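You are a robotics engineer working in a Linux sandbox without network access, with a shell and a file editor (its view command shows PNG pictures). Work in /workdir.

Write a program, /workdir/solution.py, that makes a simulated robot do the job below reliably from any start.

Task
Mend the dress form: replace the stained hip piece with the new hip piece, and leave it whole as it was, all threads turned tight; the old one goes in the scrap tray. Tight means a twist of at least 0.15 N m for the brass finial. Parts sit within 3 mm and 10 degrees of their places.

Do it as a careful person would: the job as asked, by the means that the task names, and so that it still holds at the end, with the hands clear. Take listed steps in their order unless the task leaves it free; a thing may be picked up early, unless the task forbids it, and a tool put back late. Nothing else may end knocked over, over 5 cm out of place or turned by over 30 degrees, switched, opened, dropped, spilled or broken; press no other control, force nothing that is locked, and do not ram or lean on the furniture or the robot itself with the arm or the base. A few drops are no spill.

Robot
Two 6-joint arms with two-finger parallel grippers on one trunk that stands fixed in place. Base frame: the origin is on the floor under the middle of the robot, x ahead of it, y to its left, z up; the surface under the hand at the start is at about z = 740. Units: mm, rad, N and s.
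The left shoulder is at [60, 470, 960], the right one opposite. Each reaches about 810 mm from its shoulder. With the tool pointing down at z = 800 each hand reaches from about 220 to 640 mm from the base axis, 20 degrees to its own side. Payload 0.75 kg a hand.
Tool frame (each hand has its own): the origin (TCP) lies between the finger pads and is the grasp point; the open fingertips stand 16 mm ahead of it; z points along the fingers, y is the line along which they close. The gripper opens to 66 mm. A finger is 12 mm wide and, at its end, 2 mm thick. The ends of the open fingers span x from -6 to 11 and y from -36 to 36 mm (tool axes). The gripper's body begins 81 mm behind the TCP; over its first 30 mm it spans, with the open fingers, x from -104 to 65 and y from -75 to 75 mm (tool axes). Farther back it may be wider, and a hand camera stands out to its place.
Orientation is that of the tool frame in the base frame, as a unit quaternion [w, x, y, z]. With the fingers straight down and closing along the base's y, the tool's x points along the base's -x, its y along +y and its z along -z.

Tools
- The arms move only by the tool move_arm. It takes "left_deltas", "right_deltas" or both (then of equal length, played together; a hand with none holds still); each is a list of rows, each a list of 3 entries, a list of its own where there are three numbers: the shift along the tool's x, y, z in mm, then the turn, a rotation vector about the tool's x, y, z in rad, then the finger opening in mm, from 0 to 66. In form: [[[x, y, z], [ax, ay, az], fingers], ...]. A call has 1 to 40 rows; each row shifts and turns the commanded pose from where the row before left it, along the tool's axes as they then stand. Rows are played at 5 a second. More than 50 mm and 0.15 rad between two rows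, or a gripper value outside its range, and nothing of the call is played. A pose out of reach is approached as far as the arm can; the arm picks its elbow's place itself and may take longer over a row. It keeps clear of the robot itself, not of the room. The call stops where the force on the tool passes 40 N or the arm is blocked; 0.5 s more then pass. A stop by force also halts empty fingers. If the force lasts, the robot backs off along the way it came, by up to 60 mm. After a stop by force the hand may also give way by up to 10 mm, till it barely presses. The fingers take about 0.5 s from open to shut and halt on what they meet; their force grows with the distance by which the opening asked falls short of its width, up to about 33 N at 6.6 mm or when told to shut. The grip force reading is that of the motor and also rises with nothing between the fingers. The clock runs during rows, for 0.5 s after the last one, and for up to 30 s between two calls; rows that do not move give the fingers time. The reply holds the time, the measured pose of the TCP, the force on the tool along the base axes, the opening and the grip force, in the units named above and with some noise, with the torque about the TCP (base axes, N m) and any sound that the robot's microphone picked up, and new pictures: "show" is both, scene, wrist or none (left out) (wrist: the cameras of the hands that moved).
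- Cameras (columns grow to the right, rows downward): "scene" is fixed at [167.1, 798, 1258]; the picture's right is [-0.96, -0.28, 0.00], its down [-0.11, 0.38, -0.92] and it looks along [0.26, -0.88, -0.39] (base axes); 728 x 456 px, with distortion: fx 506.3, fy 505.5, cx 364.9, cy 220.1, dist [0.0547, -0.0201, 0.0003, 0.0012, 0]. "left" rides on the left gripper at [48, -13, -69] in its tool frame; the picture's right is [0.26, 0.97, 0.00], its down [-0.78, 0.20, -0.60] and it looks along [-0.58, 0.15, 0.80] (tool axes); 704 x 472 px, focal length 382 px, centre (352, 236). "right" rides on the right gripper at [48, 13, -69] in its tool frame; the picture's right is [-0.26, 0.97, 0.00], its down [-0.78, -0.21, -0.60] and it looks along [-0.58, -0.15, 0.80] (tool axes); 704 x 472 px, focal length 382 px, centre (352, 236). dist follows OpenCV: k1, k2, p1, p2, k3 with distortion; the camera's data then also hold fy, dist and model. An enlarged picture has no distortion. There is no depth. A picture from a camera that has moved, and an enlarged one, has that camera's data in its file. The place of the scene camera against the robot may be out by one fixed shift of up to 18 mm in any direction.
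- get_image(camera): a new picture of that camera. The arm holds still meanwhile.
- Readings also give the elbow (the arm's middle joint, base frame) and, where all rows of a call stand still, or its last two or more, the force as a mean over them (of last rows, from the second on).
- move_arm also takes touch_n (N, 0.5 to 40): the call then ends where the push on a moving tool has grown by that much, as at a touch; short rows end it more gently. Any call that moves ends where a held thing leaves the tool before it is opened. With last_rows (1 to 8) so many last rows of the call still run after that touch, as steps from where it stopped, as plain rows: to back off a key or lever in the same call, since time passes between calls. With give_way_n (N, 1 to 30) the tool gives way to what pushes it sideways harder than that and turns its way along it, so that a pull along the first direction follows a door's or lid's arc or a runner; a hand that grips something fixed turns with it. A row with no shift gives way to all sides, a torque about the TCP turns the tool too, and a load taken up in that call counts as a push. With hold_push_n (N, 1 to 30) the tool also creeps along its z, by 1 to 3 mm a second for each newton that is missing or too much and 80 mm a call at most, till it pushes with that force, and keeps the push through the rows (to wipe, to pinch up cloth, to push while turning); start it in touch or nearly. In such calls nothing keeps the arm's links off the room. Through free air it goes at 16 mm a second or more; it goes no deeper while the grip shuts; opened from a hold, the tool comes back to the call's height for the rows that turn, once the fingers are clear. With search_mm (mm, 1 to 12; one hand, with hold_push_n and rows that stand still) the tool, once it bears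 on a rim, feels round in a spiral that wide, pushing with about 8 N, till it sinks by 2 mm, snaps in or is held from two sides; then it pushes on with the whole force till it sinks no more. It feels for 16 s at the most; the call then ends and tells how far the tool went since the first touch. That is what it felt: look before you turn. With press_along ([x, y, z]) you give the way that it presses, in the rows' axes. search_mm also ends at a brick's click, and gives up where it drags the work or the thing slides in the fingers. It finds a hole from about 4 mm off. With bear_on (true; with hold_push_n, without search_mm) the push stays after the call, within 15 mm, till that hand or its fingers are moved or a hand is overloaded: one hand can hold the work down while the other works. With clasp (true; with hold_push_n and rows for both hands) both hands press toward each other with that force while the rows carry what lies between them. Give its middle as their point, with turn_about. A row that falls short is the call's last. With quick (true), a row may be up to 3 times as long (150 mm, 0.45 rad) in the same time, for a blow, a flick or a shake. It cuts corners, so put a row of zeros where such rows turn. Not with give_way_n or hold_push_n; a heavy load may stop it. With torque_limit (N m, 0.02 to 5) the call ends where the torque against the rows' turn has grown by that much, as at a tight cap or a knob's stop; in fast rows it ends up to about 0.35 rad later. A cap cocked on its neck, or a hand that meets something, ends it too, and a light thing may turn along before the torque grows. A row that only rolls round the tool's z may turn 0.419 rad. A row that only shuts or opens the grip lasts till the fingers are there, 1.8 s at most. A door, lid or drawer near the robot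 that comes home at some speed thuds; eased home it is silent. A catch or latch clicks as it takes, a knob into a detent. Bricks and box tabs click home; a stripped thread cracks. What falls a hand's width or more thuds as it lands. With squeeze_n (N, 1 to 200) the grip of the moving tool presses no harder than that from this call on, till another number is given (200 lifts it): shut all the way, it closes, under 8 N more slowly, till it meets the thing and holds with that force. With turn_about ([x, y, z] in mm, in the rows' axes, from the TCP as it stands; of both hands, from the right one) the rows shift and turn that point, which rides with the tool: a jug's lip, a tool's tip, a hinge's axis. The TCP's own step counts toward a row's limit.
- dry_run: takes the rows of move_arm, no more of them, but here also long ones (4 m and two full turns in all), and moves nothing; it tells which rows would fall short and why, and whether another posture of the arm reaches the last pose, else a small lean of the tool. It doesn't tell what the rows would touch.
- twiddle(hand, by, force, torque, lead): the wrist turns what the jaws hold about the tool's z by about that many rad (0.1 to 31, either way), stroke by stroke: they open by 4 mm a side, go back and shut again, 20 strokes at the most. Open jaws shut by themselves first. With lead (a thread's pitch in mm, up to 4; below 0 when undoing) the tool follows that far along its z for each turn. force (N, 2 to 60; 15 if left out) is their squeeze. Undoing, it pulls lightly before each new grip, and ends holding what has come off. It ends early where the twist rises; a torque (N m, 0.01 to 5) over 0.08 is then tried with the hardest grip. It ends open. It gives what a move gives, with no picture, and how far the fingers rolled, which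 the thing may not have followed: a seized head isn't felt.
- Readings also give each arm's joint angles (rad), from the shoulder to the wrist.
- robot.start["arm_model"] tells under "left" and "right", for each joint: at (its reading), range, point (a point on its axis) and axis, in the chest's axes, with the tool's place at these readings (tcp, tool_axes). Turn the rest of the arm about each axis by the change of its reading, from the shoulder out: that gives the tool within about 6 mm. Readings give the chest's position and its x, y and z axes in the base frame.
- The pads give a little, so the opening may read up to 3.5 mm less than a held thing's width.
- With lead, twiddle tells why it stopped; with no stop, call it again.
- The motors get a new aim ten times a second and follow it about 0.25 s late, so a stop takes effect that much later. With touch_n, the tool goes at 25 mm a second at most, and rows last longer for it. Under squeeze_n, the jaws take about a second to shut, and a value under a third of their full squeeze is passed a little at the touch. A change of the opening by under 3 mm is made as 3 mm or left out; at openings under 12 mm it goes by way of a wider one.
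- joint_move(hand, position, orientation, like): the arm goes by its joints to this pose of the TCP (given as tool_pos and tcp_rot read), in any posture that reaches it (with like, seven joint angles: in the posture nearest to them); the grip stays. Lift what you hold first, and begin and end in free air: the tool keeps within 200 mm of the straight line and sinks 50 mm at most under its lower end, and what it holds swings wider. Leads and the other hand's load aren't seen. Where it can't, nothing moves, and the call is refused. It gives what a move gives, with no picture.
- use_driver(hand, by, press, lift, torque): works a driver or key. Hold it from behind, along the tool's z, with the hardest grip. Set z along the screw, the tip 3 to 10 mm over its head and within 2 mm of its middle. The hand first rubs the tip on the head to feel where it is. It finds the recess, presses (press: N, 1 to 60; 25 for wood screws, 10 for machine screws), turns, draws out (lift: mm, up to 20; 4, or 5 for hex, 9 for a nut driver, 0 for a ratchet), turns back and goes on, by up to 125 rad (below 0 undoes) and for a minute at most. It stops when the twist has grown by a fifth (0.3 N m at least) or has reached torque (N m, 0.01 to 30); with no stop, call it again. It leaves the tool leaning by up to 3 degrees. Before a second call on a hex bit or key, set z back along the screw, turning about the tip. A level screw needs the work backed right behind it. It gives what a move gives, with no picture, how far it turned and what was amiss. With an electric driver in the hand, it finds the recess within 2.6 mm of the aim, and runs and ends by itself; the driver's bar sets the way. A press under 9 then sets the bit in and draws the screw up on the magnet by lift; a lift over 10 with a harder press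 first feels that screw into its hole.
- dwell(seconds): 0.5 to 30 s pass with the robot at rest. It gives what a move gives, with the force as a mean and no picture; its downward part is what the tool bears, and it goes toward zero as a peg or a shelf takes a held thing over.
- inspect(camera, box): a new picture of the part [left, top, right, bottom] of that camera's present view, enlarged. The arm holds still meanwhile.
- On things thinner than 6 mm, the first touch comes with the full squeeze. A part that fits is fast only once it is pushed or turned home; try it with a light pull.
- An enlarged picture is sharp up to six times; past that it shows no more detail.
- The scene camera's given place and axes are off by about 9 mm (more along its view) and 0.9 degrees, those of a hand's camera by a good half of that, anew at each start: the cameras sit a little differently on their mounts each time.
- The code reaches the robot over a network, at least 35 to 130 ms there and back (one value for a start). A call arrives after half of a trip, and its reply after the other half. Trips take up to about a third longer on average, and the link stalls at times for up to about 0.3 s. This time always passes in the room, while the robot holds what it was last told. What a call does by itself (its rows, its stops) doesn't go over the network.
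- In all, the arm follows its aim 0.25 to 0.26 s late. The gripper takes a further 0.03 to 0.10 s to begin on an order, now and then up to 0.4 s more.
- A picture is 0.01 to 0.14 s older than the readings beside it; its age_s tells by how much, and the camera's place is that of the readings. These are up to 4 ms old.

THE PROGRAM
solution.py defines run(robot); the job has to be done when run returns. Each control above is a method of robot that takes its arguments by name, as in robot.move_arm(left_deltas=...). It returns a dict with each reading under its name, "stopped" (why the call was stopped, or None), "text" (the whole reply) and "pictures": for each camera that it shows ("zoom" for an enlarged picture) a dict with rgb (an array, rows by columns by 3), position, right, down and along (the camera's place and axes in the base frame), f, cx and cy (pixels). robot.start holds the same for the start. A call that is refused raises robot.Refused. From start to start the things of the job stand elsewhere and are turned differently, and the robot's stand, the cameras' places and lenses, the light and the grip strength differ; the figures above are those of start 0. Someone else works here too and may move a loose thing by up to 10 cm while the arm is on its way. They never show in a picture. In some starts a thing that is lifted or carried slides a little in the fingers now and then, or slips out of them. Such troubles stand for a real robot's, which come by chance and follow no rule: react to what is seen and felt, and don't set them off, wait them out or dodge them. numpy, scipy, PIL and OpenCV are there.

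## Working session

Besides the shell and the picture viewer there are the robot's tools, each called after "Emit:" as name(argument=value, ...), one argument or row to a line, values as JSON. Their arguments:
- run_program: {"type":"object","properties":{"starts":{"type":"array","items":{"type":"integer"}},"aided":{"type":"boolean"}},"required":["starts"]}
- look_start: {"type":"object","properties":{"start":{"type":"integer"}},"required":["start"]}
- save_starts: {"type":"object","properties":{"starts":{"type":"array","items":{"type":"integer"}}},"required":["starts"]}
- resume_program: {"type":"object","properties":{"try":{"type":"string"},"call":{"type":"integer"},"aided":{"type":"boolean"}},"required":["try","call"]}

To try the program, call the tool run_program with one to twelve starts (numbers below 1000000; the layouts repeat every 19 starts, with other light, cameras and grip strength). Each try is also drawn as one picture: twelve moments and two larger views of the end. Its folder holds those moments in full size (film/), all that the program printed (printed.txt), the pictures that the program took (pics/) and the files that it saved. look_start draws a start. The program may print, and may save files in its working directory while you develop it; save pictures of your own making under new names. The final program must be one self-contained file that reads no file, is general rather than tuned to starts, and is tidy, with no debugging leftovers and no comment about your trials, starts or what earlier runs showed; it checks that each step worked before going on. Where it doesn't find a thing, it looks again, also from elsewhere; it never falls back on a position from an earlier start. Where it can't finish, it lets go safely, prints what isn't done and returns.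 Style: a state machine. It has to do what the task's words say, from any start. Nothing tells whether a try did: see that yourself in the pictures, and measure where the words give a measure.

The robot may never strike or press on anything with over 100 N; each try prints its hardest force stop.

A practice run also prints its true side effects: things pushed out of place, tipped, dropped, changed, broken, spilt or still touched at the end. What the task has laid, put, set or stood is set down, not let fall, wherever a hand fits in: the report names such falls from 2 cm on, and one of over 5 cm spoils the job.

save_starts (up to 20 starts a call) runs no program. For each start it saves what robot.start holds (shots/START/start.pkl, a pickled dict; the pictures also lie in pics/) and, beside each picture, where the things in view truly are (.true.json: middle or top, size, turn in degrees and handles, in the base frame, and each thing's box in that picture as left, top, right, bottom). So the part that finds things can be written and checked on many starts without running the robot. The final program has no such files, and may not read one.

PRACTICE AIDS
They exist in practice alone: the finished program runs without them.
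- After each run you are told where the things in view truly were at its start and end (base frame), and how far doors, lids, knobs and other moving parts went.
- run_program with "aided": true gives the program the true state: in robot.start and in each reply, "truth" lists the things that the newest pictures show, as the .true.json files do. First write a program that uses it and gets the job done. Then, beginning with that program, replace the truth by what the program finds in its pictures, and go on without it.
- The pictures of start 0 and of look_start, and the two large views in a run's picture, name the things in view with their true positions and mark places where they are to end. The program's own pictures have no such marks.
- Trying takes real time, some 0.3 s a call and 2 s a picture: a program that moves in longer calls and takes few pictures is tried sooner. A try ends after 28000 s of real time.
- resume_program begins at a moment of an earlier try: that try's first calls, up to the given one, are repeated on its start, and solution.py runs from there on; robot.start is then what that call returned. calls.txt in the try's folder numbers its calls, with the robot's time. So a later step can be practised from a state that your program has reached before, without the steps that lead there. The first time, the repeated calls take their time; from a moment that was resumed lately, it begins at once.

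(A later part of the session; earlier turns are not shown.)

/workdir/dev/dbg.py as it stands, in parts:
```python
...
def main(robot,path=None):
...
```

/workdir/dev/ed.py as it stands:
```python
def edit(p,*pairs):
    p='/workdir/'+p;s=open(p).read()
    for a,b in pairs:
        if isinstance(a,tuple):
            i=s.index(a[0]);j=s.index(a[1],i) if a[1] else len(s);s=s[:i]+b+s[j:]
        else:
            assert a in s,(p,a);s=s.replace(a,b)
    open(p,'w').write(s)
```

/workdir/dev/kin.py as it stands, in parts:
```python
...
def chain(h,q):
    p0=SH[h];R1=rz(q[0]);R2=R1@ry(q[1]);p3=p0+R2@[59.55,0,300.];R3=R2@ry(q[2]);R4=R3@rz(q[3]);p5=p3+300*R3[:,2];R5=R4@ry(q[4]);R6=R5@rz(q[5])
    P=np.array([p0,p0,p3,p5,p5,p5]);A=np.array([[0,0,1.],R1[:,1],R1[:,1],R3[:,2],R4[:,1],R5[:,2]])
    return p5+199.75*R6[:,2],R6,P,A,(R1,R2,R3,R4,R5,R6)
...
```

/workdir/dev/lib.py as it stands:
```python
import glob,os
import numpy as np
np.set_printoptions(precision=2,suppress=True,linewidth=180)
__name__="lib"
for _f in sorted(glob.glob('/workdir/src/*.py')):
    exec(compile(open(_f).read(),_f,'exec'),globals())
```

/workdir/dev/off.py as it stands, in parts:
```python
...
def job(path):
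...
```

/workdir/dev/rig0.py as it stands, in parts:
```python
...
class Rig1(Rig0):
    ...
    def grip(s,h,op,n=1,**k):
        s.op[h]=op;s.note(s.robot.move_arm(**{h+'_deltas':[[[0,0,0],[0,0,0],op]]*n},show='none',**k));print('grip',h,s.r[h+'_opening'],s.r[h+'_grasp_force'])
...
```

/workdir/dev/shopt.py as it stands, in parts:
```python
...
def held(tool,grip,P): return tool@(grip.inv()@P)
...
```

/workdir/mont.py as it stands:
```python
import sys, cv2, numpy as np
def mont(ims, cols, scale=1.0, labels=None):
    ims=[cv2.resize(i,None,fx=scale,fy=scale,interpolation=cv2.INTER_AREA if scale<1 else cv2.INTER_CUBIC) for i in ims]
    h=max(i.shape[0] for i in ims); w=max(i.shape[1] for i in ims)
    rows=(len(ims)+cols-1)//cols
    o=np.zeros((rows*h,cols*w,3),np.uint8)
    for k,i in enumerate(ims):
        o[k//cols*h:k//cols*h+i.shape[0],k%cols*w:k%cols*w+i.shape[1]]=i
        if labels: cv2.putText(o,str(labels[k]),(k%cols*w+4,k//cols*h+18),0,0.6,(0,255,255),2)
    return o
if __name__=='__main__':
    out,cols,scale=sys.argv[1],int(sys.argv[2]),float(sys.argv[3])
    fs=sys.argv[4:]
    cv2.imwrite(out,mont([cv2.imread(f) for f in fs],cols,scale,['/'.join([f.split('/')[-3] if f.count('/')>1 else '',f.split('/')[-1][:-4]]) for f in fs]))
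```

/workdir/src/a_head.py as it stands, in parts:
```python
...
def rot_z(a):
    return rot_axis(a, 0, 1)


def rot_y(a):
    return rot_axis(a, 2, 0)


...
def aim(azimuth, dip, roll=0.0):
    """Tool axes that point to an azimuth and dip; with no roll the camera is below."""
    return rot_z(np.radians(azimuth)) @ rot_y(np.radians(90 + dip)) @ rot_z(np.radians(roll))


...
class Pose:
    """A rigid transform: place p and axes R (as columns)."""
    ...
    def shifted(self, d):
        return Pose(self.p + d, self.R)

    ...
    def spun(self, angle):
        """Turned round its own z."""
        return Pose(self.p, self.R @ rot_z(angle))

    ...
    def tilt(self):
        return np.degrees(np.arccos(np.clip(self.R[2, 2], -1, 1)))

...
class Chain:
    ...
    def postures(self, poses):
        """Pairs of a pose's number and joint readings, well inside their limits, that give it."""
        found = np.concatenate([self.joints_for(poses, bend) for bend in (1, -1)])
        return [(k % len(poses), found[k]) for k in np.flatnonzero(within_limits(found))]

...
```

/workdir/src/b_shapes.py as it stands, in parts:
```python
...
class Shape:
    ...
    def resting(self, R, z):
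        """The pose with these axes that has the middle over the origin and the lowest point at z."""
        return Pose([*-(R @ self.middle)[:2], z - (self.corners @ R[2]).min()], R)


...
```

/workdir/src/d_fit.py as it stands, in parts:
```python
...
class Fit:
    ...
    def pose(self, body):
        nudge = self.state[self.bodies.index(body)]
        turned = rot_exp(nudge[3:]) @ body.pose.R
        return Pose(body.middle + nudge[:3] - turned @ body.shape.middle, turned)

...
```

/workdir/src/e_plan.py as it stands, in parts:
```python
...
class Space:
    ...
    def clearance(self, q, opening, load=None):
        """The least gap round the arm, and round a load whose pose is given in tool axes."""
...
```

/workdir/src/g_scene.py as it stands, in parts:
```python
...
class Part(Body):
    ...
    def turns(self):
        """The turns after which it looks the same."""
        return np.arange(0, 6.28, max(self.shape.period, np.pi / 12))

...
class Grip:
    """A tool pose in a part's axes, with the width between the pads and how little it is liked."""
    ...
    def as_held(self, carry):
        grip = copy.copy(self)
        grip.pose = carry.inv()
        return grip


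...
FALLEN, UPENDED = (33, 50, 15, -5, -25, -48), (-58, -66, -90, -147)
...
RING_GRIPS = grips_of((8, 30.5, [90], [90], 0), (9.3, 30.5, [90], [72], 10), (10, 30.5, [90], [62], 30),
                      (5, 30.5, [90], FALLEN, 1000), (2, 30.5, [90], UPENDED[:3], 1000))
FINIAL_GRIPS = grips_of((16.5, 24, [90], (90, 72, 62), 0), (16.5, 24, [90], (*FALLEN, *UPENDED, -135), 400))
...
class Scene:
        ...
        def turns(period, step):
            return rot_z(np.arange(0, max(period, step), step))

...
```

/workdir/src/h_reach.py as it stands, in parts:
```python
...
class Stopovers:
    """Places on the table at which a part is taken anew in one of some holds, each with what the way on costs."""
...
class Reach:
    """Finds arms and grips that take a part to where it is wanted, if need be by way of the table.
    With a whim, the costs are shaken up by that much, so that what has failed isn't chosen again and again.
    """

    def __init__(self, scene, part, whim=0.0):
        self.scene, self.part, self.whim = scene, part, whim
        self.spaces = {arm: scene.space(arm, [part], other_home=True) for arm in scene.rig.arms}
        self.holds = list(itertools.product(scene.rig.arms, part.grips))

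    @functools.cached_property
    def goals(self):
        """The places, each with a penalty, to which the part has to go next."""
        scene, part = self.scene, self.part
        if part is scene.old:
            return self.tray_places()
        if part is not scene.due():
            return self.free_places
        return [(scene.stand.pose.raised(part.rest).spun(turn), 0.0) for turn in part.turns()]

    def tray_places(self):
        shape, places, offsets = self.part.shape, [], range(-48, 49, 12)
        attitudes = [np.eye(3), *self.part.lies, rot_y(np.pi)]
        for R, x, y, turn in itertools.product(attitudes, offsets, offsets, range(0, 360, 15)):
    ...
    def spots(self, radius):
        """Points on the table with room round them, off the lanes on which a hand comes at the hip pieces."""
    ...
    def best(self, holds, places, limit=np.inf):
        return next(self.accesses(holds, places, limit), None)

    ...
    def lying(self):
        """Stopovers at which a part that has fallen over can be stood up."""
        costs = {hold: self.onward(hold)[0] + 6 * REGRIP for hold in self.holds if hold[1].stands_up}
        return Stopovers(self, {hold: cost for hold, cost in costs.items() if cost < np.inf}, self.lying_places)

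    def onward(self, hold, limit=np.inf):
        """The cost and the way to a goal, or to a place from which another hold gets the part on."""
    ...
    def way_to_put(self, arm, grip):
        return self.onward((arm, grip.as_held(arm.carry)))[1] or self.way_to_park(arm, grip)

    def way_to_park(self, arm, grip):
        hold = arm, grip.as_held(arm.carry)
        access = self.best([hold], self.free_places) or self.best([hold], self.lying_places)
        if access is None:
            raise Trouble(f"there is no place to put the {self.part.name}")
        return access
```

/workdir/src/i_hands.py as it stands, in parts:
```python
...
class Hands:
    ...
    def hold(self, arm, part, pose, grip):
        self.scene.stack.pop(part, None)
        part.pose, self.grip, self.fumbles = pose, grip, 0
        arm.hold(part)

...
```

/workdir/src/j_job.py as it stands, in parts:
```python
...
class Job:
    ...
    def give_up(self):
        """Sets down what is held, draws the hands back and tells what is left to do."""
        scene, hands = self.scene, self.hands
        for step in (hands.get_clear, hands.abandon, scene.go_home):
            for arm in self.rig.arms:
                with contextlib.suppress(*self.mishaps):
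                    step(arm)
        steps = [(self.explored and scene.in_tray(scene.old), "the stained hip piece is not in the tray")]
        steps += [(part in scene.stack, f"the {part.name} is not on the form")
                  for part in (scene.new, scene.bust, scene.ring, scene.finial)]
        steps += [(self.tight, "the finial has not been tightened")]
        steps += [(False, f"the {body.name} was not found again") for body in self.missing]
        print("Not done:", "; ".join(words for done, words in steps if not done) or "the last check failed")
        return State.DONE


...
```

```bash
cd /workdir; cat dev/off.py dev/dbg.py dev/stub_flip.py dev/x_flip.py dev/x_drop.py; ls runs/039_start3 | head -60; cat runs/039_start3/printed.txt | tail -30 | cut -c1-250
```

```text
"a Job rebuilt from a dump, without a robot"
from dv import *
def job(path):
    D=pickle.load(open(path if path[0]=='/' else '/workdir/runs/'+path,'rb'))
    class R: Refused=KeyError;start=D['start']
    J=Job(R);sc=J.scene;by={b.name:b for b in sc.bodies}
    for b in sc.bodies: b.pose=D['poses'][b.name]
    sc.floor=D['floor'];sc.table_top=D['top'];sc.stack={by[n]:z for n,z in D['stack'].items()}
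    for a,d in zip(J.rig.arms,D['arms']):
        a.chain.faults=d['faults'];a.q=d['q'];a.jaws=d['jaws'];a.held=d['held'] and by[d['held']];a.carry=d['carry'];a.opening=d['jaws'] or D['grip'].width
    J.explored=True;J.hands.grip=D['grip'];return J
"development logging: wraps the program's classes"
import sys; sys.path.insert(0,'/workdir/dev')
import lib, pickle, time, os
from lib import *
LOG=open('log.txt','w',buffering=1)
G=dict(rig=None,T={},n=0,calls=0)
def log(*a): print(f"{G['rig'].reply['time_s'] if G['rig'] else 0:6.1f}",*a,file=LOG)
lib.log=log
def wrapm(cls,name,fn):
    old=getattr(cls,name)
    setattr(cls,name,lambda s,*a,**k: fn(old,s,*a,**k))
def _init(old,s,robot):
    class W:
        def __getattr__(w,k):
            f=getattr(robot,k)
            if not callable(f) or k=='Refused': return f
            def g(*a,**kw): G['calls']+=1;return f(*a,**kw)
            return g
    old(s,W());G['rig']=s
wrapm(Rig,'__init__',_init)
def _note(old,s,r):
    old(s,r)
    for t in r.get('truth',[]): G['T'][t['name']]=t
    if r['stopped']: log('STOP',r['stopped'])
    if any('out of reach' in k for k in r): log('SHORT',[(k,r[k]) for k in r if 'out of reach' in k])
wrapm(Rig,'note',_note)
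def d6(a,b): d=a.to(b);return np.r_[d[:3],np.degrees(d[3:])].round(1)
def ps(p): return f"{p.p.round(1)} yaw{np.degrees(p.yaw()):.0f} tilt{p.tilt():.1f}"
def draw(v,bodies,others=(),size=520):
    S=[Sighting(b,v,[o for o in list(bodies)+list(others) if o is not b],1.0) for b in bodies]
    im=v.image.rgb[...,::-1].copy();im=(255*(im/255.)**0.8).astype(np.uint8)
    for b,s in zip(bodies,S):
        votes=s.pull(b.pose,v.camera,0.2)[4]
        for u,k in zip(s.uv,votes): cv2.circle(im,tuple((u*16).astype(int)),20,(0,255,0) if k>0.4 else (0,0,255),-1,cv2.LINE_AA,4)
    return im
os.makedirs('f',exist_ok=True)
def _fit(old,s,spreads,views,others=(),reach=6.0,*a,**k):
    old(s,spreads,views,others,reach,*a,**k);G['n']+=1
    log(f"  fit#{G['n']}",len(views),' | '.join(f"{b.name} s{s.score(b):.2f} n{int(s._count[i].sum())} d{d6(b.pose,s.pose(b))}" for i,b in enumerate(s.bodies)))
    if len(views)<=4:
        B=[b.at(s.pose(b)) for b in s.bodies]
        cv2.imwrite(f"f/{G['n']:03d}.jpg",np.hstack([draw(v.nudged(d),B,others) for v,d in zip(views,s.state[len(B):])]),[1,80])
        if False:
            W=[copy.copy(v) for v in views]
            for w in W: w._tones={};w.hands=[Body(h.name,None,h.pose) for h in w.hands];w.rgb=cv2.imencode('.jpg',w.rgb,[1,97])[1]
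            pickle.dump(dict(views=W,bodies=[(b.name,b.pose,s.pose(b),spreads[b],b.shape.height) for b in s.bodies],others=[(b.name,b.pose) for b in others],T=dict(G['T'])),open(f"f/{G['n']:03d}.pkl",'wb'))
wrapm(Fit,'__init__',_fit)
def _go(old,s,arm,q,**k):
    t=time.time();old(s,arm,q,**k);log('  go',arm.hand,q.round(2),'err',d6(arm.tool,arm.chain.true_pose(q))[:3])
wrapm(Scene,'go',_go)
def _solve(old,s,g):
    t=time.time();n=old(s,g);log('calib',n,f'{time.time()-t:.0f}s');return n
wrapm(Calibration,'solve',_solve)
def _settle(old,s,goal,*a,**k):
    c=G['calls'];b=d6(s.tool,goal);m=old(s,goal,*a,**k);log('  settle',s.hand,b,'->',d6(s.tool,goal),f"miss {m:.1f} n{G['calls']-c}");return m
wrapm(Arm,'settle',_settle)
def _glide(old,s,goal,*a,**k):
    old(s,goal,*a,**k);log('  glide',s.hand,goal.p.round(0),'left',d6(s.tool,goal),'F',s.rig.reply[s.hand+'_force'])
wrapm(Arm,'glide',_glide)
def _jaws(old,s,o,**k):
    old(s,o,**k);log('  jaws',s.hand,o,k,s.opening)
wrapm(Arm,'set_jaws',_jaws)
def truth(): return '; '.join(f"{k[:14]} {t['centre']} {t['yaw']} {t['tilt']}" for k,t in G['T'].items() if 'centre' in t and 'leaf' not in k)
def dump(sc,name,J=None,state='decide'):
    pickle.dump(dict(state=state,time=sc.rig.reply['time_s'],pos=[sc.rig.reply[h+'_tool_pos'] for h in HANDS],tight=J and J.tight,grip=J and J.hands.grip,missing=J and [b.name for b in J.missing],poses={b.name:b.pose for b in sc.bodies},floor=sc.floor,top=sc.table_top,stack={b.name:z for b,z in sc.stack.items()},T=G['T'],calls=G['calls'],
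        arms=[dict(faults=a.chain.faults,q=a.q,command=a.command,friction=a.friction,doubt=a.doubt,drift=a.drift,jaws=a.jaws,held=a.held and a.held.name,carry=a.carry) for a in sc.rig.arms],
        start={k:v if k!='pictures' else {h:dict(p,rgb=np.zeros(p['rgb'].shape[:2]+(0,),np.uint8)) for h,p in v.items()} for k,v in sc.rig.robot.start.items()}),open(name,'wb'))

def _state(name):
    def w(old,s):
        G['job']=s;log(f"== {name} call {G['calls']}",s.part.name if s.part and name in('take','put') else '');log('   T',truth())
        if name in('decide','recover','put') and s.explored: dump(s.scene,f"s{G['calls']}.pkl",s,name)
        try: return old(s)
        except Exception as e: log('!!',repr(e));raise
    wrapm(Job,name,w)
for n in 'explore decide unscrew take put tighten inspect recover'.split(): _state(n)
def _way(old,s,*a):
    t=time.time();w=old(s,*a);w and log(f'  way {w.arm.hand} dip{w.grip.dip} az{heading((w.place@w.grip.pose).R@[-1,0,1]):.0f} cost{w.cost:.0f}',ps(w.place),f'{time.time()-t:.0f}s');return w
wrapm(Reach,'way_to_take',_way);wrapm(Reach,'way_to_put',_way)
def _meas(old,s,*a):
    old(s,*a);log(f'  height {s.height:.2f} stand',ps(s.scene.stand.pose),[(G['T'].get(k,{}).get('centre'),G['T'].get(k,{}).get('yaw')) for k in('dress form stand','brass finial')])
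wrapm(Wrench,'measure',_meas)
def _swing(old,s,az,**k):
    old(s,az,**k)
    if s.arm.jaws==0: log(f'  swing {az:.0f} twist {s.arm.twist:.2f} open {s.arm.opening} off',d6(s.arm.tool,s.pose(az))[:3],'F',s.scene.rig.reply[s.arm.hand+'_force'],'H',s.helper.tool.p.round(1),s.scene.rig.reply[s.helper.hand+'_force'])
wrapm(Wrench,'swing',_swing)
def resume(robot,path):
    D=pickle.load(open(path,'rb'))
    class W:
        def __getattr__(s,k): return getattr(robot,k)
    w=W();w.start=D['start']
    J=Job(w);sc=J.scene;by={b.name:b for b in sc.bodies}
    for b in sc.bodies: b.pose=D['poses'][b.name]
    sc.floor=D['floor'];sc.table_top=D.get('top',([260,-500],[900,500]));sc.stack={by[n]:z for n,z in D['stack'].items()};G['T']=D['T'];G['calls']=D['calls']
    for a,d in zip(J.rig.arms,D['arms']):
        a.chain.faults=d['faults'];a.q=d['q'];a.command=d['command'];a.friction=d['friction'];a.doubt=d['doubt'];a.drift=d['drift'];a.jaws=d['jaws'];a.held=d['held'] and by[d['held']];a.carry=d['carry']
    J.explored=True;J.tight=D['tight'];J.hands.grip=D['grip'];J.missing=[by[n] for n in D['missing']]
    J.rig.note(J.rig.robot.dwell(seconds=0.5))
    J.state=State[D.get('state','decide').upper()]
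    return J

SERVO=open('servo.pkl','wb')
def _play(old,s,rows,*a,**k):
    q0=s.q
    old(s,rows,*a,**k);r=s.rig.reply
    pickle.dump(dict(hand=s.hand,t=r['time_s'],q0=q0,q=s.q,command=s.command,F=r[s.hand+'_force'],M=r[s.hand+'_wrist_torque'],held=bool(s.held),jaws=s.jaws,n=len(rows),tag=G.get('tag'),friction=s.friction),SERVO);SERVO.flush();G['tag']=None
wrapm(Arm,'play',_play)
def _follow(old,s,path,free=True,relax=True,**k):
    G['tag']=('follow',np.array([s.q,*path])[-5:],free,relax);return old(s,path,free,relax,**k)
wrapm(Arm,'follow',_follow)
def _nudge(old,s,q,*a,**k):
    G['tag']=('nudge',np.array([s.q,q]),True,True);return old(s,q,*a,**k)
wrapm(Arm,'nudge',_nudge)
def main(robot,path=None):
    try:
        if robot.start['time_s']>0:
            if path is None:
                for f in sorted(glob.glob('/workdir/runs/*/s[0-9]*.pkl'),reverse=True):
                    D=pickle.load(open(f,'rb'))
                    if abs(D.get('time',-9)-robot.start['time_s'])<1.0 and np.abs(np.array(D['pos'])-[robot.start[h+'_tool_pos'] for h in HANDS]).max()<1.5: path=f;break
            log('resume',path);J=resume(robot,path);J.run(J.state)
        else: Job(robot).run()
    finally: log('END',truth())
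import sys; sys.path.insert(0,'/workdir/dev')
from dbg import *
import x_drop, x_flip
def run(robot):
    x_flip.S['keys']=(5,9,15,2)
    x_drop.arm_plan(robot,{0:[('ring',1,0.6,1.5)],3:[('ring',1,0.4,-1.5),('new',1,0.5,1.4)],7:[('ring',2,0.5,1.4),('stained',1,0.6,1.5)],14:[('bust',1,0.5,0.8),('ring',1,0.8,1.5)],8:[('finial',1,0.6,1.0),('bust',2,0.5,0.5)],12:[('ring',1,0.7,-1.2),('finial',2,0.6,0)]})
    main(robot)
"practice only: has the parked ring turned upside down, to try the way back"
from dbg import *
import x_drop
S=dict(stage=0)
def _decide(old,s):
    st=old(s);sc=s.scene;r=sc.ring
    if 'todo' not in x_drop.PLAN or x_drop.PLAN['key'] not in S['keys'] or st is not State.TAKE or sc.on_post(r.pose): return st
    if S['stage']==0: r.pose=r.pose@Pose(10*UP,rot_y(np.pi));S['stage']=1;print('(belief flipped)')
    if S['stage']==1:
        if r.pose.tilt()>20: s.part=r;return State.TAKE
        S['stage']=2;s.miss(r);print('(parked upside down)');return State.RECOVER
    return st
wrapm(Job,'decide',_decide)
"practice only: lets a carried part fall once, to try the recovery"
from dbg import *
PLAN={}
def arm_plan(robot,table):
    t=[t for t in robot.start.get('truth',[]) if 'stand' in t['name']]
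    PLAN['table']=table;PLAN['n']={}
def _go(old,s,arm,q,**k):
    if arm.held and 'todo' not in PLAN:
        x=G['T']['dress form stand']['centre'];key=min(PLAN['xy'],key=lambda k:np.hypot(*np.subtract(PLAN['xy'][k],x[:2])))
        PLAN['key']=key;PLAN['todo']=list(PLAN['table'].get(key,[]));log('drops',key,PLAN['todo'])
    if arm.held:
        n=PLAN['n'][arm.held.name]=PLAN['n'].get(arm.held.name,0)+1
        for d in PLAN['todo']:
            name,nth,share,tilt=d
            if name in arm.held.name and n==nth:
                PLAN['todo'].remove(d);way=s.route(arm,q)
                path=[q for a,b in zip([arm.q,*way],way) for q in eased(a,b,arm.chain,0.6)]
                path=path[:max(1,int(share*len(path)))];arm.follow(path)
                if tilt: arm.follow([arm.q+[0,0,0,0,0,tilt*k/5] for k in range(1,6)])
                log('DROP',arm.held.name,ps(arm.held.pose));print('(forced drop)',arm.held.name)
                arm.set_jaws(66);arm.rig.note(arm.rig.robot.dwell(seconds=1.0));arm.set_jaws(0)
                raise Trouble('forced drop')
    return old(s,arm,q,**k)
wrapm(Scene,'go',_go)
PLAN['xy']={k:pickle.load(open(f'/workdir/dev/cal_{k}.pkl','rb'))['truth']['dress form stand']['centre'][:2] for k in range(19)}
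calls.txt
f
film
film.png
log.txt
pics
printed.txt
s174.pkl
s179.pkl
s190.pkl
s202.pkl
s207.pkl
s220.pkl
s230.pkl
s238.pkl
s248.pkl
s260.pkl
s271.pkl
s276.pkl
s28.pkl
s287.pkl
s294.pkl
s303.pkl
s313.pkl
s335.pkl
s347.pkl
s370.pkl
s374.pkl
s382.pkl
s392.pkl
s393.pkl
s394.pkl
s395.pkl
s396.pkl
s397.pkl
s398.pkl
s399.pkl
servo.pkl
solution.py
PUT: the right arm stopped in row 4 (right hand): the held thing left the tool; the commanded pose is now the measured one
(forced drop) neck ring
PUT: forced drop
(forced drop) new hip piece
PUT: forced drop
TAKE: the new hip piece is not where it was
TAKE: the neck ring is not where it was
PUT: there is no place to put the neck ring
PUT: there is no place to put the neck ring
PUT: there is no place to put the neck ring
RECOVER: there is no place to put the neck ring
RECOVER: there is no place to put the neck ring
RECOVER: there is no place to put the neck ring
RECOVER: there is no place to put the neck ring
RECOVER: there is no place to put the neck ring
RECOVER: there is no place to put the neck ring
Not done: the neck ring is not on the form; the finial is not on the form; the finial has not been tightened; the neck ring was not found again
```

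```bash
cd /workdir; grep -n 'way \|!!' runs/039_start3/log.txt | cut -c1-160 | tail -40; grep '== put call 392' -A1 runs/039_start3/log.txt; ls runs/039_start3/f | sed -n 130,165p | tr '\n' ' '
```

```text
187: 434.3   way right dip80 az-85 cost133 [ 554.  -418.   739.7] yaw-168 tilt0.0 0s
193: 450.5 !! Trouble('the right arm stopped in row 4 (right hand): the held thing left the tool; the commanded pose is now the measured one')
209: 476.9   way left dip62 az-49 cost57 [427.3 -53.5 937.8] yaw-139 tilt0.0 1s
222: 498.2   way left dip62 az-31 cost165 [554.   76.  739.7] yaw-120 tilt0.0 0s
226: 510.1 !! Trouble('forced drop')
254: 553.2   way left dip44 az-34 cost34 [426.9 -52.9 850.2] yaw-34 tilt0.0 0s
266: 576.5   way left dip44 az24 cost251 [554.  456.  739.7] yaw24 tilt0.0 0s
278: 594.2   way right dip33 az-34 cost100 [427.  -53.4 787.7] yaw-34 tilt0.0 2s
291: 623.7   way right dip33 az-35 cost22 [ 393.5 -283.2  743.5] yaw-35 tilt0.0 0s
307: 647.6   way left dip33 az1 cost12 [498.  260.6 752.1] yaw0 tilt0.1 0s
322: 668.7   way left dip33 az-35 cost27 [427.1 -52.7 787.8] yaw-34 tilt0.0 0s
326: 680.4 !! Trouble('forced drop')
351: 716.6   way left dip-48 az155 cost1411 [580.3  58.3 801.7] yaw173 tilt180.0 3s
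359: 734.5 !! Lost('the new hip piece is not where it was')
379: 771.4   way left dip15 az168 cost1380 [566.3  -2.6 770.1] yaw38 tilt99.1 1s
393: 790.5   way left dip15 az-101 cost1193 [427.1 -52.7 787.8] yaw146 tilt0.0 1s
417: 844.8   way left dip44 az24 cost31 [554.6 454.7 739.2] yaw24 tilt0.1 0s
432: 869.7   way left dip44 az-36 cost44 [427.8 -53.  850.2] yaw-35 tilt0.0 0s
456: 919.1   way left dip-58 az123 cost1061 [528.8  27.3 750.4] yaw-18 tilt177.6 1s
460: 937.9 !! Lost('the neck ring is not where it was')
492: 971.1   way left dip-58 az95 cost1046 [490.3  46.7 750.2] yaw75 tilt177.7 2s
533: 992.1 !! Trouble('there is no place to put the neck ring')
568: 992.1 !! Trouble('there is no place to put the neck ring')
603: 992.1 !! Trouble('there is no place to put the neck ring')
634: 992.1 !! Trouble('there is no place to put the neck ring')
665: 992.1 !! Trouble('there is no place to put the neck ring')
696: 992.1 !! Trouble('there is no place to put the neck ring')
727: 992.1 !! Trouble('there is no place to put the neck ring')
758: 992.1 !! Trouble('there is no place to put the neck ring')
789: 992.1 !! Trouble('there is no place to put the neck ring')
 992.1 == put call 392 neck ring
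 992.1    T dress form sta [428.0, -58.0, 851.0] -35.0 0; new hip piece [429.0, -58.0, 819.0] 144.0 0; bust piece [427.0, -60.0, 894.0] -34.0 0; oak neck ring [494.0, 42.0, 796.0] -150.0 180; brass finial [552.0, -422.0, 756.0] -31.0 0; stained hip pi [393.0, -288.0, 775.0] -35.0 0; spare part boa [443.0, 246.0, 746.0] -71.0 0; scrap tray [394.0, -287.0, 757.0] -125.0 0; second type bo [860.0, -450.0, 551.0] -90.0 0
158.jpg 159.jpg 160.jpg 161.jpg 162.jpg 163.jpg 164.jpg 165.jpg 166.jpg 167.jpg 168.jpg 169.jpg 170.jpg 171.jpg 172.jpg 173.jpg 174.jpg 175.jpg 176.jpg 177.jpg 178.jpg 179.jpg 180.jpg 181.jpg 182.jpg 183.jpg 184.jpg 185.jpg 186.jpg 187.jpg 188.jpg 189.jpg 190.jpg 191.jpg 192.jpg 193.jpg 
```

```bash
cd /workdir; python3 mont.py /tmp/m.png 2 0.8 runs/039_start3/f/156.jpg runs/039_start3/f/157.jpg runs/039_start3/f/158.jpg runs/039_start3/f/159.jpg; cat > dev/t_x.py <<'E'
from off import *
J=job('039_start3/s392.pkl');sc=J.scene;arm=[a for a in J.rig.arms if a.held][0]
print(arm.held.pose.p,arm.held.pose.tilt(),arm.carry.p,arm.q)
R=Reach(sc,arm.held);hold=(arm,J.hands.grip.as_held(arm.carry))
print('dip',hold[1].dip, hold[1].pose.R.round(2))
for nm,pl in (('goals',R.goals),('free',R.free_places),('lying',R.lying_places)):
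    print(nm,len(pl),len(list(arm.chain.postures([p@hold[1].pose for p,_ in pl]))),R.best([hold],pl))
hold0=(arm,J.hands.grip)
for nm,pl in (('goals',R.goals),('free',R.free_places),('lying',R.lying_places)):
    print(nm,len(pl),len(list(arm.chain.postures([p@hold0[1].pose for p,_ in pl]))),R.best([hold0],pl))
print(R.onward(hold0),R.onward(hold))
E
cd dev; cat r.py; python3 r.py t_x
```

```text
import sys,os
os.environ['OMP_NUM_THREADS']=os.environ['OPENBLAS_NUM_THREADS']='1'
sys.path.insert(0,'/workdir/dev')
import importlib
from multiprocessing import Pool
m=importlib.import_module(sys.argv[1])
import lib; sys.modules['lib']=lib
S=[int(a) for a in sys.argv[2:]] or range(19)
def f(s):
    try: return m.one(s)
    except Exception:
        import traceback; return f'{s} '+' / '.join(traceback.format_exc().splitlines()[-4::1])[-330:]
if __name__=='__main__':
    with Pool(2) as p:
        for r in p.imap(f,S): print(r,flush=True)
[492.57  46.85 803.04] 173.80708924802965 [ 1.76 -0.37  9.66] [-0.64  0.78  1.35 -0.75  0.62 -1.89]
dip -58 [[ 0.   -1.   -0.  ]
 [ 0.87  0.    0.5 ]
 [-0.5  -0.    0.87]]
goals 24 0 None
free 1425 0 None
lying 1128 352 None
goals 24 0 None
free 1425 0 None
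lying 1128 357 <lib.Access object at 0x7fe69971f550>
(np.float64(4995.355680810365), <lib.Access object at 0x7fe69971db50>) (inf, None)
0   File "/workdir/dev/r.py", line 10, in f /     try: return m.one(s) /                 ^^^^^ / AttributeError: module 't_x' has no attribute 'one'
1   File "/workdir/dev/r.py", line 10, in f /     try: return m.one(s) /                 ^^^^^ / AttributeError: module 't_x' has no attribute 'one'
2   File "/workdir/dev/r.py", line 10, in f /     try: return m.one(s) /                 ^^^^^ / AttributeError: module 't_x' has no attribute 'one'
3   File "/workdir/dev/r.py", line 10, in f /     try: return m.one(s) /                 ^^^^^ / AttributeError: module 't_x' has no attribute 'one'
4   File "/workdir/dev/r.py", line 10, in f /     try: return m.one(s) /                 ^^^^^ / AttributeError: module 't_x' has no attribute 'one'
5   File "/workdir/dev/r.py", line 10, in f /     try: return m.one(s) /                 ^^^^^ / AttributeError: module 't_x' has no attribute 'one'
6   File "/workdir/dev/r.py", line 10, in f /     try: return m.one(s) /                 ^^^^^ / AttributeError: module 't_x' has no attribute 'one'
7   File "/workdir/dev/r.py", line 10, in f /     try: return m.one(s) /                 ^^^^^ / AttributeError: module 't_x' has no attribute 'one'
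8   File "/workdir/dev/r.py", line 10, in f /     try: return m.one(s) /                 ^^^^^ / AttributeError: module 't_x' has no attribute 'one'
9   File "/workdir/dev/r.py", line 10, in f /     try: return m.one(s) /                 ^^^^^ / AttributeError: module 't_x' has no attribute 'one'
10   File "/workdir/dev/r.py", line 10, in f /     try: return m.one(s) /                 ^^^^^ / AttributeError: module 't_x' has no attribute 'one'
11   File "/workdir/dev/r.py", line 10, in f /     try: return m.one(s) /                 ^^^^^ / AttributeError: module 't_x' has no attribute 'one'
12   File "/workdir/dev/r.py", line 10, in f /     try: return m.one(s) /                 ^^^^^ / AttributeError: module 't_x' has no attribute 'one'
13   File "/workdir/dev/r.py", line 10, in f /     try: return m.one(s) /                 ^^^^^ / AttributeError: module 't_x' has no attribute 'one'
14   File "/workdir/dev/r.py", line 10, in f /     try: return m.one(s) /                 ^^^^^ / AttributeError: module 't_x' has no attribute 'one'
15   File "/workdir/dev/r.py", line 10, in f /     try: return m.one(s) /                 ^^^^^ / AttributeError: module 't_x' has no attribute 'one'
16   File "/workdir/dev/r.py", line 10, in f /     try: return m.one(s) /                 ^^^^^ / AttributeError: module 't_x' has no attribute 'one'
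17   File "/workdir/dev/r.py", line 10, in f /     try: return m.one(s) /                 ^^^^^ / AttributeError: module 't_x' has no attribute 'one'
18   File "/workdir/dev/r.py", line 10, in f /     try: return m.one(s) /                 ^^^^^ / AttributeError: module 't_x' has no attribute 'one'
```

View /tmp/m.png

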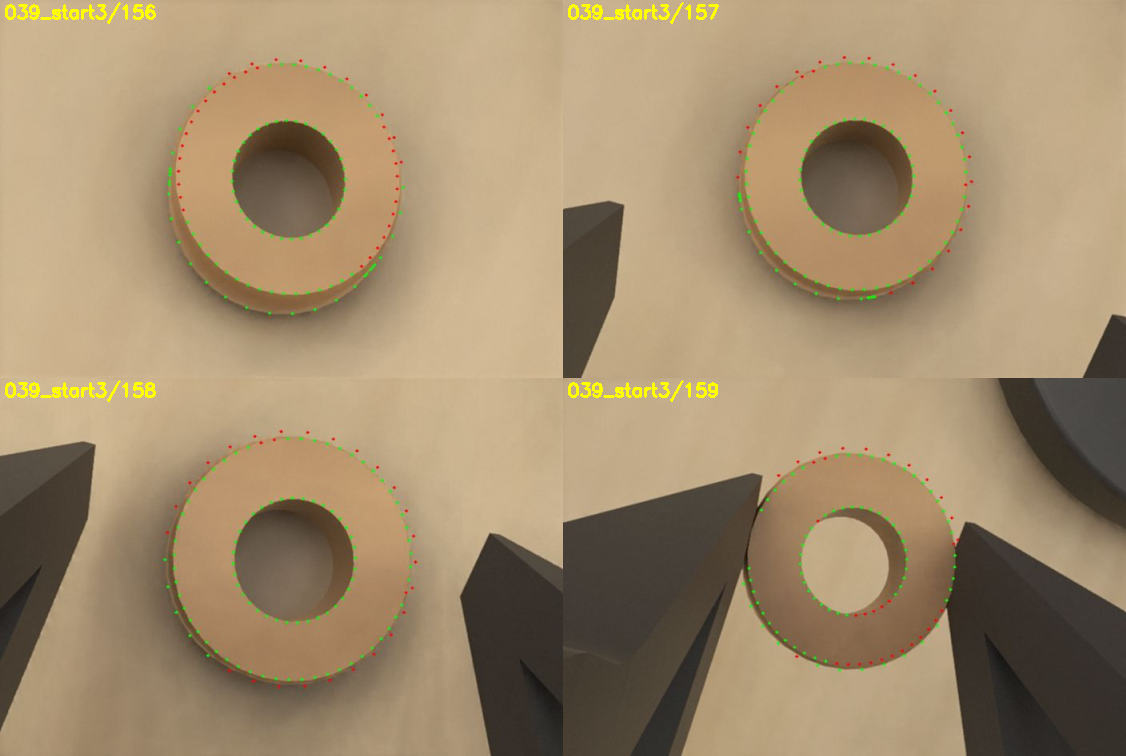

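```bash
cd /workdir; cat dev/t_lie2.py; cat dev/lie_stat.sh; cat dev/t_why.py; grep -n 'def aim' -A8 src/a_head.py; grep -n 'def resting' -A6 src/*.py; grep -n 'def ring_shape' -A12 src/b_shapes.py
```

```text
"plans for parts that have fallen at random places, in all attitudes"
from t_lie import *
N=int(os.environ.get('N',3));ONLY=os.environ.get('ONLY','sta new bus nec fin').split()
def cases(J,s):
    sc=J.scene;sc.stack.pop(sc.finial);sc.finial.pose=Reach(sc,sc.finial).best([(sc.nearer(sc.stand.pose.p),sc.finial.grips[0])],Reach(sc,sc.finial).free_places).place
    for i,part in enumerate((sc.old,sc.new,sc.bust,sc.ring,sc.finial)):
        rng=np.random.default_rng(100*s+i)
        advance(J,lambda J:J.part is part and (part is sc.old or not sc.on_post(sc.old.pose)))
        keep=({b:b.pose for b in sc.bodies},dict(sc.stack))
        for k in range(N if part.name[:3] in ONLY else 0):
            sc.stack.pop(part,None)
            kind={'nec':'UUD'[k%3] if k%6==5 else 'DDU'[k%3],'bus':'L','fin':'LLD'[k%3]}.get(part.name[:3],'LLD'[k%3] if s%2 else 'LLU'[k%3])
            while 1:
                p=np.r_[sc.stand.pose.p[:2]+rng.normal(0,[100,200]),0]
                R={'U':np.eye(3),'D':rot_y(np.pi),'L':part.lies[rng.integers(len(part.lies))]}[kind]
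                part.pose=part.shape.resting(rot_z(rng.random()*6.28)@R,sc.floor).shifted(p)
                if sc.table_top[0][0]+40<p[0]<700 and abs(p[1])<480 and min(b.distance(part.corners).min() for b in sc.others(part))>3: break
            yield part,kind,k
            for b in sc.bodies: b.pose=keep[0][b]
            sc.stack=dict(keep[1])
def one(s):
    J=mk(s);sc=J.scene;out=[]
    for part,kind,k in cases(J,s):
        t=time.time();p=part.middle;near=min((b.distance(part.corners).min(),b.name) for b in sc.others(part));az=heading(part.pose.R[:,2])
        try: o=advance(J,lambda J:J.part is not part)
        except Trouble as e: o=' FAIL'
        out.append(f'{s} {part.name[:3]} {k} {kind} {np.int32(p[:2])} az{az:.0f} ({near[1][:5]} {near[0]:.0f}){o} {time.time()-t:.0f}s')
    return '\n'.join(out)
awk '{k=$2" "$4; n[k]++; if($0~/FAIL|LOOP|NOROUTE/) f[k]++} END{for(k in n) printf "%s %d/%d; ",k,f[k],n[k]; print ""}' $1
from t_lie2 import *
def why(s,name,kk):
    J=mk(s);sc=J.scene
    for part,kind,k in cases(J,s):
        if part.name[:3]==name and k==kk: break
    print('==',s,name,kk,part.middle,'stand',sc.stand.pose.p,'leaflet',sc.leaflet.pose.p,np.degrees(sc.leaflet.pose.yaw()))
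    return J,sc,part
def table(sc,part):
    R=Reach(sc,part);rows=[]
    for arm,g in R.holds:
        for k,q in arm.chain.postures([part.pose.spun(t)@g.pose for t in part.turns()]):
            a=Access(arm,g,part.pose.spun(part.turns()[k]),q,0);c=R.spaces[arm].clearance(q,g.opening)
            if c>-12: rows.append((c,arm.hand,g.dip,g.width,a.examine(R.spaces[arm],50),round(heading((a.place@g.pose).R[:,2])),round(np.degrees(np.arcsin(-(a.place@g.pose).R[2,2]))),a))
    for r in sorted(rows,key=lambda r:-r[0])[:6]: print('  ',round(r[0],1),*r[1:-1],round(R.onward((r[-1].arm,r[-1].grip))[0],0) if r[4] else '')
    return R
if __name__=='__main__':
    for c in sys.argv[1:]:
        s,n,k=c.split(',');J,sc,part=why(int(s),n,int(k));table(sc,part)
77:def aim(azimuth, dip, roll=0.0):
78-    """Tool axes that point to an azimuth and dip; with no roll the camera is below."""
79-    return rot_z(np.radians(azimuth)) @ rot_y(np.radians(90 + dip)) @ rot_z(np.radians(roll))
80-
81-
82-def level(azimuth):
83-    return rot_z(np.radians(azimuth))[:, 0]
84-
85-
src/b_shapes.py:171:    def resting(self, R, z):
src/b_shapes.py-172-        """The pose with these axes that has the middle over the origin and the lowest point at z."""
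src/b_shapes.py-173-        return Pose([*-(R @ self.middle)[:2], z - (self.corners @ R[2]).min()], R)
src/b_shapes.py-174-
src/b_shapes.py-175-
src/b_shapes.py-176-class Body:
src/b_shapes.py-177-    """A shape at a place."""
244:def ring_shape():
245-    body = Loft([(0, 14.4), (1.25, 15.45), (8.2, 15.35), (10, 14.1)], step=1.6)
246-    return Shape([body], [body.rim(0), body.rim(10), circle(7.45, 0, 1.3), circle(7.45, 10, 1.3)], 0.0)
247-
248-
249-def finial_shape():
250-    body = Loft([(0, 11.05), (1.75, 10.9), (4.7, 6.3), (8, 5.8), (12.3, 12.1), (21.4, 12.3), (25, 11.7),
251-                 (29.5, 7.5), (32, 1.9)], step=1.3)
252-    return Shape([body], [*(body.rim(z) for z in (0, 1.75, 4.7, 8)), circle(3.2, 0, 1.3)], 0.0)
253-
254-
255-def stand_shape():
256-    base = Loft([(0, 55.6), (14.5, 55.8), (15.3, 54.6), (21.5, 20), (28.3, 6)], step=4.0)
```

```bash
cd /workdir; cat dev/t_lie.py; python3 - <<'E'
import sys; sys.path.insert(0,'dev')
from ed import edit
edit('src/h_reach.py',
('''    @functools.cached_property
    def lying_places(self):
        shape = self.part.shape
        lies = [shape.resting(rot_z(turn) @ R, 0.0) for R in self.part.lies for turn in np.radians(range(0, 360, 30))]
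        return [(lie.shifted(spot), cost) for spot, cost in self.spots(shape.radius)[::2] for lie in lies]
''','''    def lying_places(self, attitudes):
        shape = self.part.shape
        lies = [shape.resting(rot_z(turn) @ R, 0.0) for R in attitudes for turn in np.radians(range(0, 360, 30))]
        return [(lie.shifted(spot), cost) for spot, cost in self.spots(shape.radius)[::2] for lie in lies]
'''),
('''        return Stopovers(self, {hold: cost for hold, cost in costs.items() if cost < np.inf}, self.lying_places)
''','''        holds = {hold: cost for hold, cost in costs.items() if cost < np.inf}
        return Stopovers(self, holds, self.lying_places(self.part.lies))
'''),
('''        hold = arm, grip.as_held(arm.carry)
        access = self.best([hold], self.free_places) or self.best([hold], self.lying_places)
        if access is None:
''','''        """To the table: on its foot, else on its side, else just as it hangs from the fingers."""
        holds, hanging = [(arm, grip.as_held(arm.carry))], [aim(0, dip) @ arm.carry.R for dip in (45, 60, 75, 90)]
        access = (self.best(holds, self.free_places) or self.best(holds, self.lying_places(self.part.lies))
                  or self.best(holds, self.lying_places(hanging)))
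        if access is None:
'''))
edit('src/j_job.py',('''        steps += [(False, f"the {body.name} was not found again") for body in self.missing]
''',''))
E
cat > dev/t_x.py <<'E'
from off import *
J=job('039_start3/s392.pkl');sc=J.scene;arm=[a for a in J.rig.arms if a.held][0]
R=Reach(sc,arm.held);w=R.way_to_put(arm,J.hands.grip);print(w.place.p,w.place.tilt(),w.cost)
for g in (J.hands.grip,J.hands.grip.as_held(arm.carry)):
    pl=R.lying_places(arm.held.lies);out=[]
    for k,q in arm.chain.postures([p@g.pose for p,_ in pl]):
        T=pl[k][0]@g.pose
        out.append((R.spaces[arm].clearance(q,g.opening),np.degrees(np.arcsin(-T.R[2,2])),T.R[2,0],T.R[2,1]))
    print(np.round(sorted(out)[-3:],2))
E
cd dev; python3 t_x.py
```

```text
"plans for parts that lie at random places"
from t_plan import *
def advance(J,until):
    sc=J.scene;o=''
    for k in range(12):
        if J.decide() is not State.TAKE or until(J): return o
        for part in (J.part,):
            a=Reach(sc,part).way_to_take()
            if a: break
        else: raise Trouble('x')
        if part is not J.part: o+=' ['+part.name[:3]+']'
        sc.stack.pop(part,None)
        a.arm.q=mirrored(a.arm,HOME)
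        if sc.route(a.arm,a.backed) is None: o+='NOROUTE'
        part.pose=a.place;a.arm.q=a.q;a.arm.hold(part);a.arm.q=a.lifted
        b=Reach(sc,part).way_to_put(a.arm,a.grip);a.arm.held=None;part.pose=b.place;a.arm.q=mirrored(a.arm,HOME)
        if sc.on_post(b.place): sc.mount(part)
        o+=f" {a.arm.hand[0]}{a.grip.dip}>{'P' if sc.on_post(b.place) else 'T' if sc.in_tray(part) else 'S'}{'l'*int(part.pose.tilt()>30)}"
    return o+' LOOP'
def one(s):
    J=mk(s);sc=J.scene;sc.stack.pop(sc.finial);rng=np.random.default_rng(s);out=[]
    for part in (sc.old,sc.new,sc.bust,sc.ring,sc.finial):
        advance(J,lambda J:J.part is part and (part is sc.old or not sc.on_post(sc.old.pose)))
        keep=({b:b.pose for b in sc.bodies},dict(sc.stack))
        for k in range(4 if part is sc.finial else 1):
            sc.stack.pop(part,None)
            while 1:
                p=np.r_[sc.stand.pose.p[:2]+rng.normal(0,[100,200]),0]
                part.pose=part.shape.resting(rot_z(rng.random()*6.28)@(rot_y(np.pi) if k>1 else part.lies[rng.integers(len(part.lies))]),sc.floor).shifted(p)
                if sc.table_top[0][0]+40<p[0]<700 and abs(p[1])<480 and min(b.distance(part.corners).min() for b in sc.others(part))>3: break
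            t=time.time()
            try: o=advance(J,lambda J:J.part is not part)
            except Trouble as e: o=' FAIL'
            near=min((b.distance(part.corners).min(),b.name) for b in sc.others(part))
            out.append(f'{part.name[:3]}{np.int32(p[:2])}{o}'+(f' ({near[1][:5]} {near[0]:.0f})' if 'FAIL' in o else '')+(f' {time.time()-t:.0f}s' if time.time()-t>10 else ''))
            for b in sc.bodies: b.pose=keep[0][b]
            sc.stack=dict(keep[1])
    return f'{s} '+' | '.join(out)
[550.25  78.18 757.06] 119.94782870708481 1084.1567135406963
[[ 1.48 32.   -0.85 -0.  ]
 [ 1.48 32.   -0.85 -0.  ]
 [ 1.48 32.   -0.85 -0.  ]]
[[-2.22 30.05 -0.87 -0.  ]
 [-2.22 30.05 -0.87 -0.  ]
 [-2.22 30.05 -0.87 -0.  ]]
```

```bash
cd /workdir; cat > dev/t_x.py <<'E'
from off import *
J=job('039_start3/s382.pkl');sc=J.scene;arm=J.rig.arms[0];part=sc.ring
part.pose=Pose(part.pose.p*[1,1,0]+[0,0,sc.floor+10],rot_y(np.pi))
R=Reach(sc,part)
for h in (2,1):
  for dip in (-58,-56,-54,-52,-50,-147,-145,-143,-141):
    g=Grip(h,90,dip,30.5);o=[]
    for pl in ([(part.pose.spun(t),0) for t in part.turns()],R.lying_places(part.lies)[::3]):
        o.append(max([R.spaces[arm].clearance(q,g.opening) for k,q in arm.chain.postures([p@g.pose for p,_ in pl])],default=-99))
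    print(h,dip,np.round(o,1))
E
cd dev; python3 t_x.py
```

```text
2 -58 [6.5 1.5]
2 -56 [6.5 5.2]
2 -54 [6.5 9. ]
2 -52 [ 6.5 11.2]
2 -50 [ 6.5 11.2]
2 -147 [-4.1 13.9]
2 -145 [-0.3 13.9]
2 -143 [ 3.4 14. ]
2 -141 [ 3.7 14. ]
1 -58 [7.5 1.5]
1 -56 [7.5 5.2]
1 -54 [7.5 9. ]
1 -52 [ 7.5 11.2]
1 -50 [ 7.5 11.2]
1 -147 [-3.1 13.9]
1 -145 [ 0.7 13.9]
1 -143 [ 4.4 14. ]
1 -141 [ 4.7 14. ]
```

```bash
cd /workdir; python3 - <<'E'
import sys; sys.path.insert(0,'dev')
from ed import edit
edit('src/g_scene.py',("(2, 30.5, [90], UPENDED[:3], 1000))","(2, 30.5, [90], (-51, -55, -66, -90), 1000))"))
E
cd dev; time ONLY=nec python3 r.py t_lie2 > /tmp/lie_nec.txt; sh lie_stat.sh /tmp/lie_nec.txt; grep ' D ' /tmp/lie_nec.txt
```

```text
nec D 3/38; nec U 2/19; 
0 nec 0 D [ 669 -425] az-151 (scrap 213) r-51>Sl r33>P 5s
0 nec 1 D [441 -87] az141 (leafl 89) r-51>Sl r33>P 5s
1 nec 0 D [ 415 -417] az104 (scrap 28) r-51>Sl l33>P 4s
1 nec 1 D [ 309 -181] az-55 (stand 4) FAIL 0s
2 nec 0 D [314 -68] az83 (stand 17) FAIL 2s
2 nec 1 D [272 451] az-138 (spare 104) l-51>Sl l33>P 5s
3 nec 0 D [ 351 -147] az99 (scrap 14) r-51>Sl r33>P 8s
3 nec 1 D [ 534 -215] az-160 (scrap 40) r-55>Sl r33>P 6s
4 nec 0 D [444 185] az-38 (spare 38) l-51>Sl l33>P 4s
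4 nec 1 D [468 194] az-14 (spare 26) l-51>Sl l33>P 4s
5 nec 0 D [ 421 -370] az-175 (scrap 38) r-51>Sl r33>P 5s
5 nec 1 D [310 262] az133 (spare 28) l-51>Sl l33>P 4s
6 nec 0 D [289 -58] az-96 (stand 59) r-51>Sl l33>P 4s
6 nec 1 D [ 269 -119] az-173 (stand 123) r-51>Sl l33>P 4s
7 nec 0 D [288  57] az167 (spare 63) l-51>Sl l33>P 4s
7 nec 1 D [467   9] az20 (stand 37) l-51>Sl l33>P 3s
8 nec 0 D [502 -46] az146 (stand 60) r-51>Sl r33>P 4s
8 nec 1 D [ 460 -142] az-77 (scrap 37) r-51>Sl r33>P 4s
9 nec 0 D [471 198] az-35 (stand 30) l-51>Sl l33>P 4s
9 nec 1 D [ 578 -246] az126 (leafl 110) r-51>Sl r33>P 5s
10 nec 0 D [372  90] az-122 (stand 34) l-51>Sl l33>P 7s
10 nec 1 D [469 412] az122 (spare 4) l-51>Sl l33>P 7s
11 nec 0 D [ 562 -134] az63 (leafl 30) FAIL 1s
11 nec 1 D [581  77] az24 (leafl 14) l-51>Sl l33>P 4s
12 nec 0 D [429 297] az33 (spare 27) l-51>Sl l33>P 4s
12 nec 1 D [325 103] az-79 (stand 13) r-51>Sl l33>P 4s
13 nec 0 D [385  12] az98 (stand 21) r-51>Sl r33>P 5s
13 nec 1 D [417 -45] az107 (stand 80) r-51>Sl r33>P 5s
14 nec 0 D [561 212] az79 (leafl 7) l-51>Sl l33>P 4s
14 nec 1 D [484 216] az37 (spare 43) l-51>Sl l33>P 5s
15 nec 0 D [541 208] az-84 (stand 16) l-55>Sl l33>P 4s
15 nec 1 D [409 283] az-160 (spare 7) l-51>Sl l33>P 5s
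16 nec 0 D [547 -66] az-6 (leafl 67) r-51>Sl r33>P 5s
16 nec 1 D [635 261] az106 (spare 95) l-51>Sl l33>P 6s
17 nec 0 D [ 460 -133] az-126 (stand 11) r-51>Sl l33>P 4s
17 nec 1 D [ 481 -159] az149 (stand 41) r-51>Sl l33>P 4s
18 nec 0 D [ 613 -132] az99 (stand 49) r-51>Sl r33>P 5s
18 nec 1 D [327  63] az125 (spare 92) r-51>Sl r33>P 5s
real	2m58.855s
user	5m44.231s
sys	0m0.588s
```

```bash
cd /workdir; cat > solution.py <<'E'
import sys; sys.path.insert(0,'/workdir/dev')
from dbg import *
def run(robot):
    main(robot)
E
sed -n 378,386p runs/039_start3/calls.txt | cut -c1-150; cat dev/lib.py | head -20
```

```text
378 955.8 s move_arm
379 966.4 s move_arm
380 966.4 s inspect
381 971.1 s move_arm
382 971.2 s inspect
383 982.0 s move_arm
384 982.1 s inspect
385 983.9 s move_arm
386 983.9 s inspect
import glob,os
import numpy as np
np.set_printoptions(precision=2,suppress=True,linewidth=180)
__name__="lib"
for _f in sorted(glob.glob('/workdir/src/*.py')):
    exec(compile(open(_f).read(),_f,'exec'),globals())
```

Emit:
resume_program(
  try="039_start3",
  call=382,
  aided=true,
)

```text
start 3: the program ran to its end; ended at 1498 s after 320 calls; force stops 0; side effects: none; picture: runs/040_start3/film.png
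truly, at the start (base frame, mm): dress form stand middle [428.0, -58.0, 851.0], turned -35.0 degrees; new hip piece middle [502.0, 256.0, 783.0], turned -180.0 degrees; bust piece middle [427.0, -59.0, 894.0], turned -35.0 degrees; oak neck ring middle [428.0, -58.0, 943.0], turned -35.0 degrees; brass finial middle [428.0, -58.0, 964.0], turned -35.0 degrees; stained hip piece middle [428.0, -58.0, 819.0], turned -35.0 degrees; form scrap top [393.0, -287.0, 744.0], turned -125.0 degrees; scrap tray middle [393.0, -287.0, 757.0], turned -125.0 degrees; spare part board middle [443.0, 246.0, 746.0], turned -71.0 degrees
truly, at the end (base frame, mm): dress form stand middle [428.0, -58.0, 851.0], turned -35.0 degrees; new hip piece middle [428.0, -58.0, 819.0], turned 144.0 degrees; bust piece middle [427.0, -60.0, 894.0], turned -34.0 degrees; oak neck ring middle [427.0, -59.0, 943.0], turned 90.0 degrees; brass finial middle [428.0, -58.0, 964.0], turned -43.0 degrees; stained hip piece middle [393.0, -288.0, 775.0], turned -35.0 degrees; form scrap top [394.0, -287.0, 744.0], turned -125.0 degrees; scrap tray middle [394.0, -287.0, 757.0], turned -125.0 degrees
The finial is tightened to 0.22 N m.
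The dress form is mended and the stained hip piece is in the scrap tray.
```

```bash
cd /workdir; cp snap/solution_038.py solution.py; grep -n 'way \|!!\|STOP\|END' runs/040_start3/log.txt | cut -c1-330; ls runs | tail -3
```

```text
6: 972.3   way left dip-51 az176 cost1111 [490.3  46.7 750.2] yaw15 tilt177.7 1s
20: 996.5   way left dip-51 az-90 cost4842 [516.  461.  755.1] yaw180 tilt90.0 1s
33:1022.5   way left dip33 az-90 cost1012 [523.8 460.2 755.7] yaw-179 tilt92.4 1s
47:1042.5   way left dip33 az-20 cost1018 [427.9 -53.7 938.3] yaw-110 tilt0.0 1s
66:1083.0   way right dip62 az109 cost28 [ 554.1 -417.   740. ] yaw19 tilt0.3 1s
81:1106.1   way right dip62 az116 cost40 [428.6 -54.6 954.1] yaw27 tilt0.0 0s
311:1498.4 END dress form sta [428.0, -58.0, 851.0] -35.0 0; new hip piece [428.0, -58.0, 819.0] 144.0 0; bust piece [427.0, -60.0, 894.0] -34.0 0; oak neck ring [427.0, -59.0, 943.0] 90.0 0; brass finial [428.0, -58.0, 964.0] -43.0 0; stained hip pi [393.0, -288.0, 775.0] -35.0 0; spare part boa [443.0, 246.0, 746.0] -71.0 0; s
039_start8
039_start9
040_start3
```

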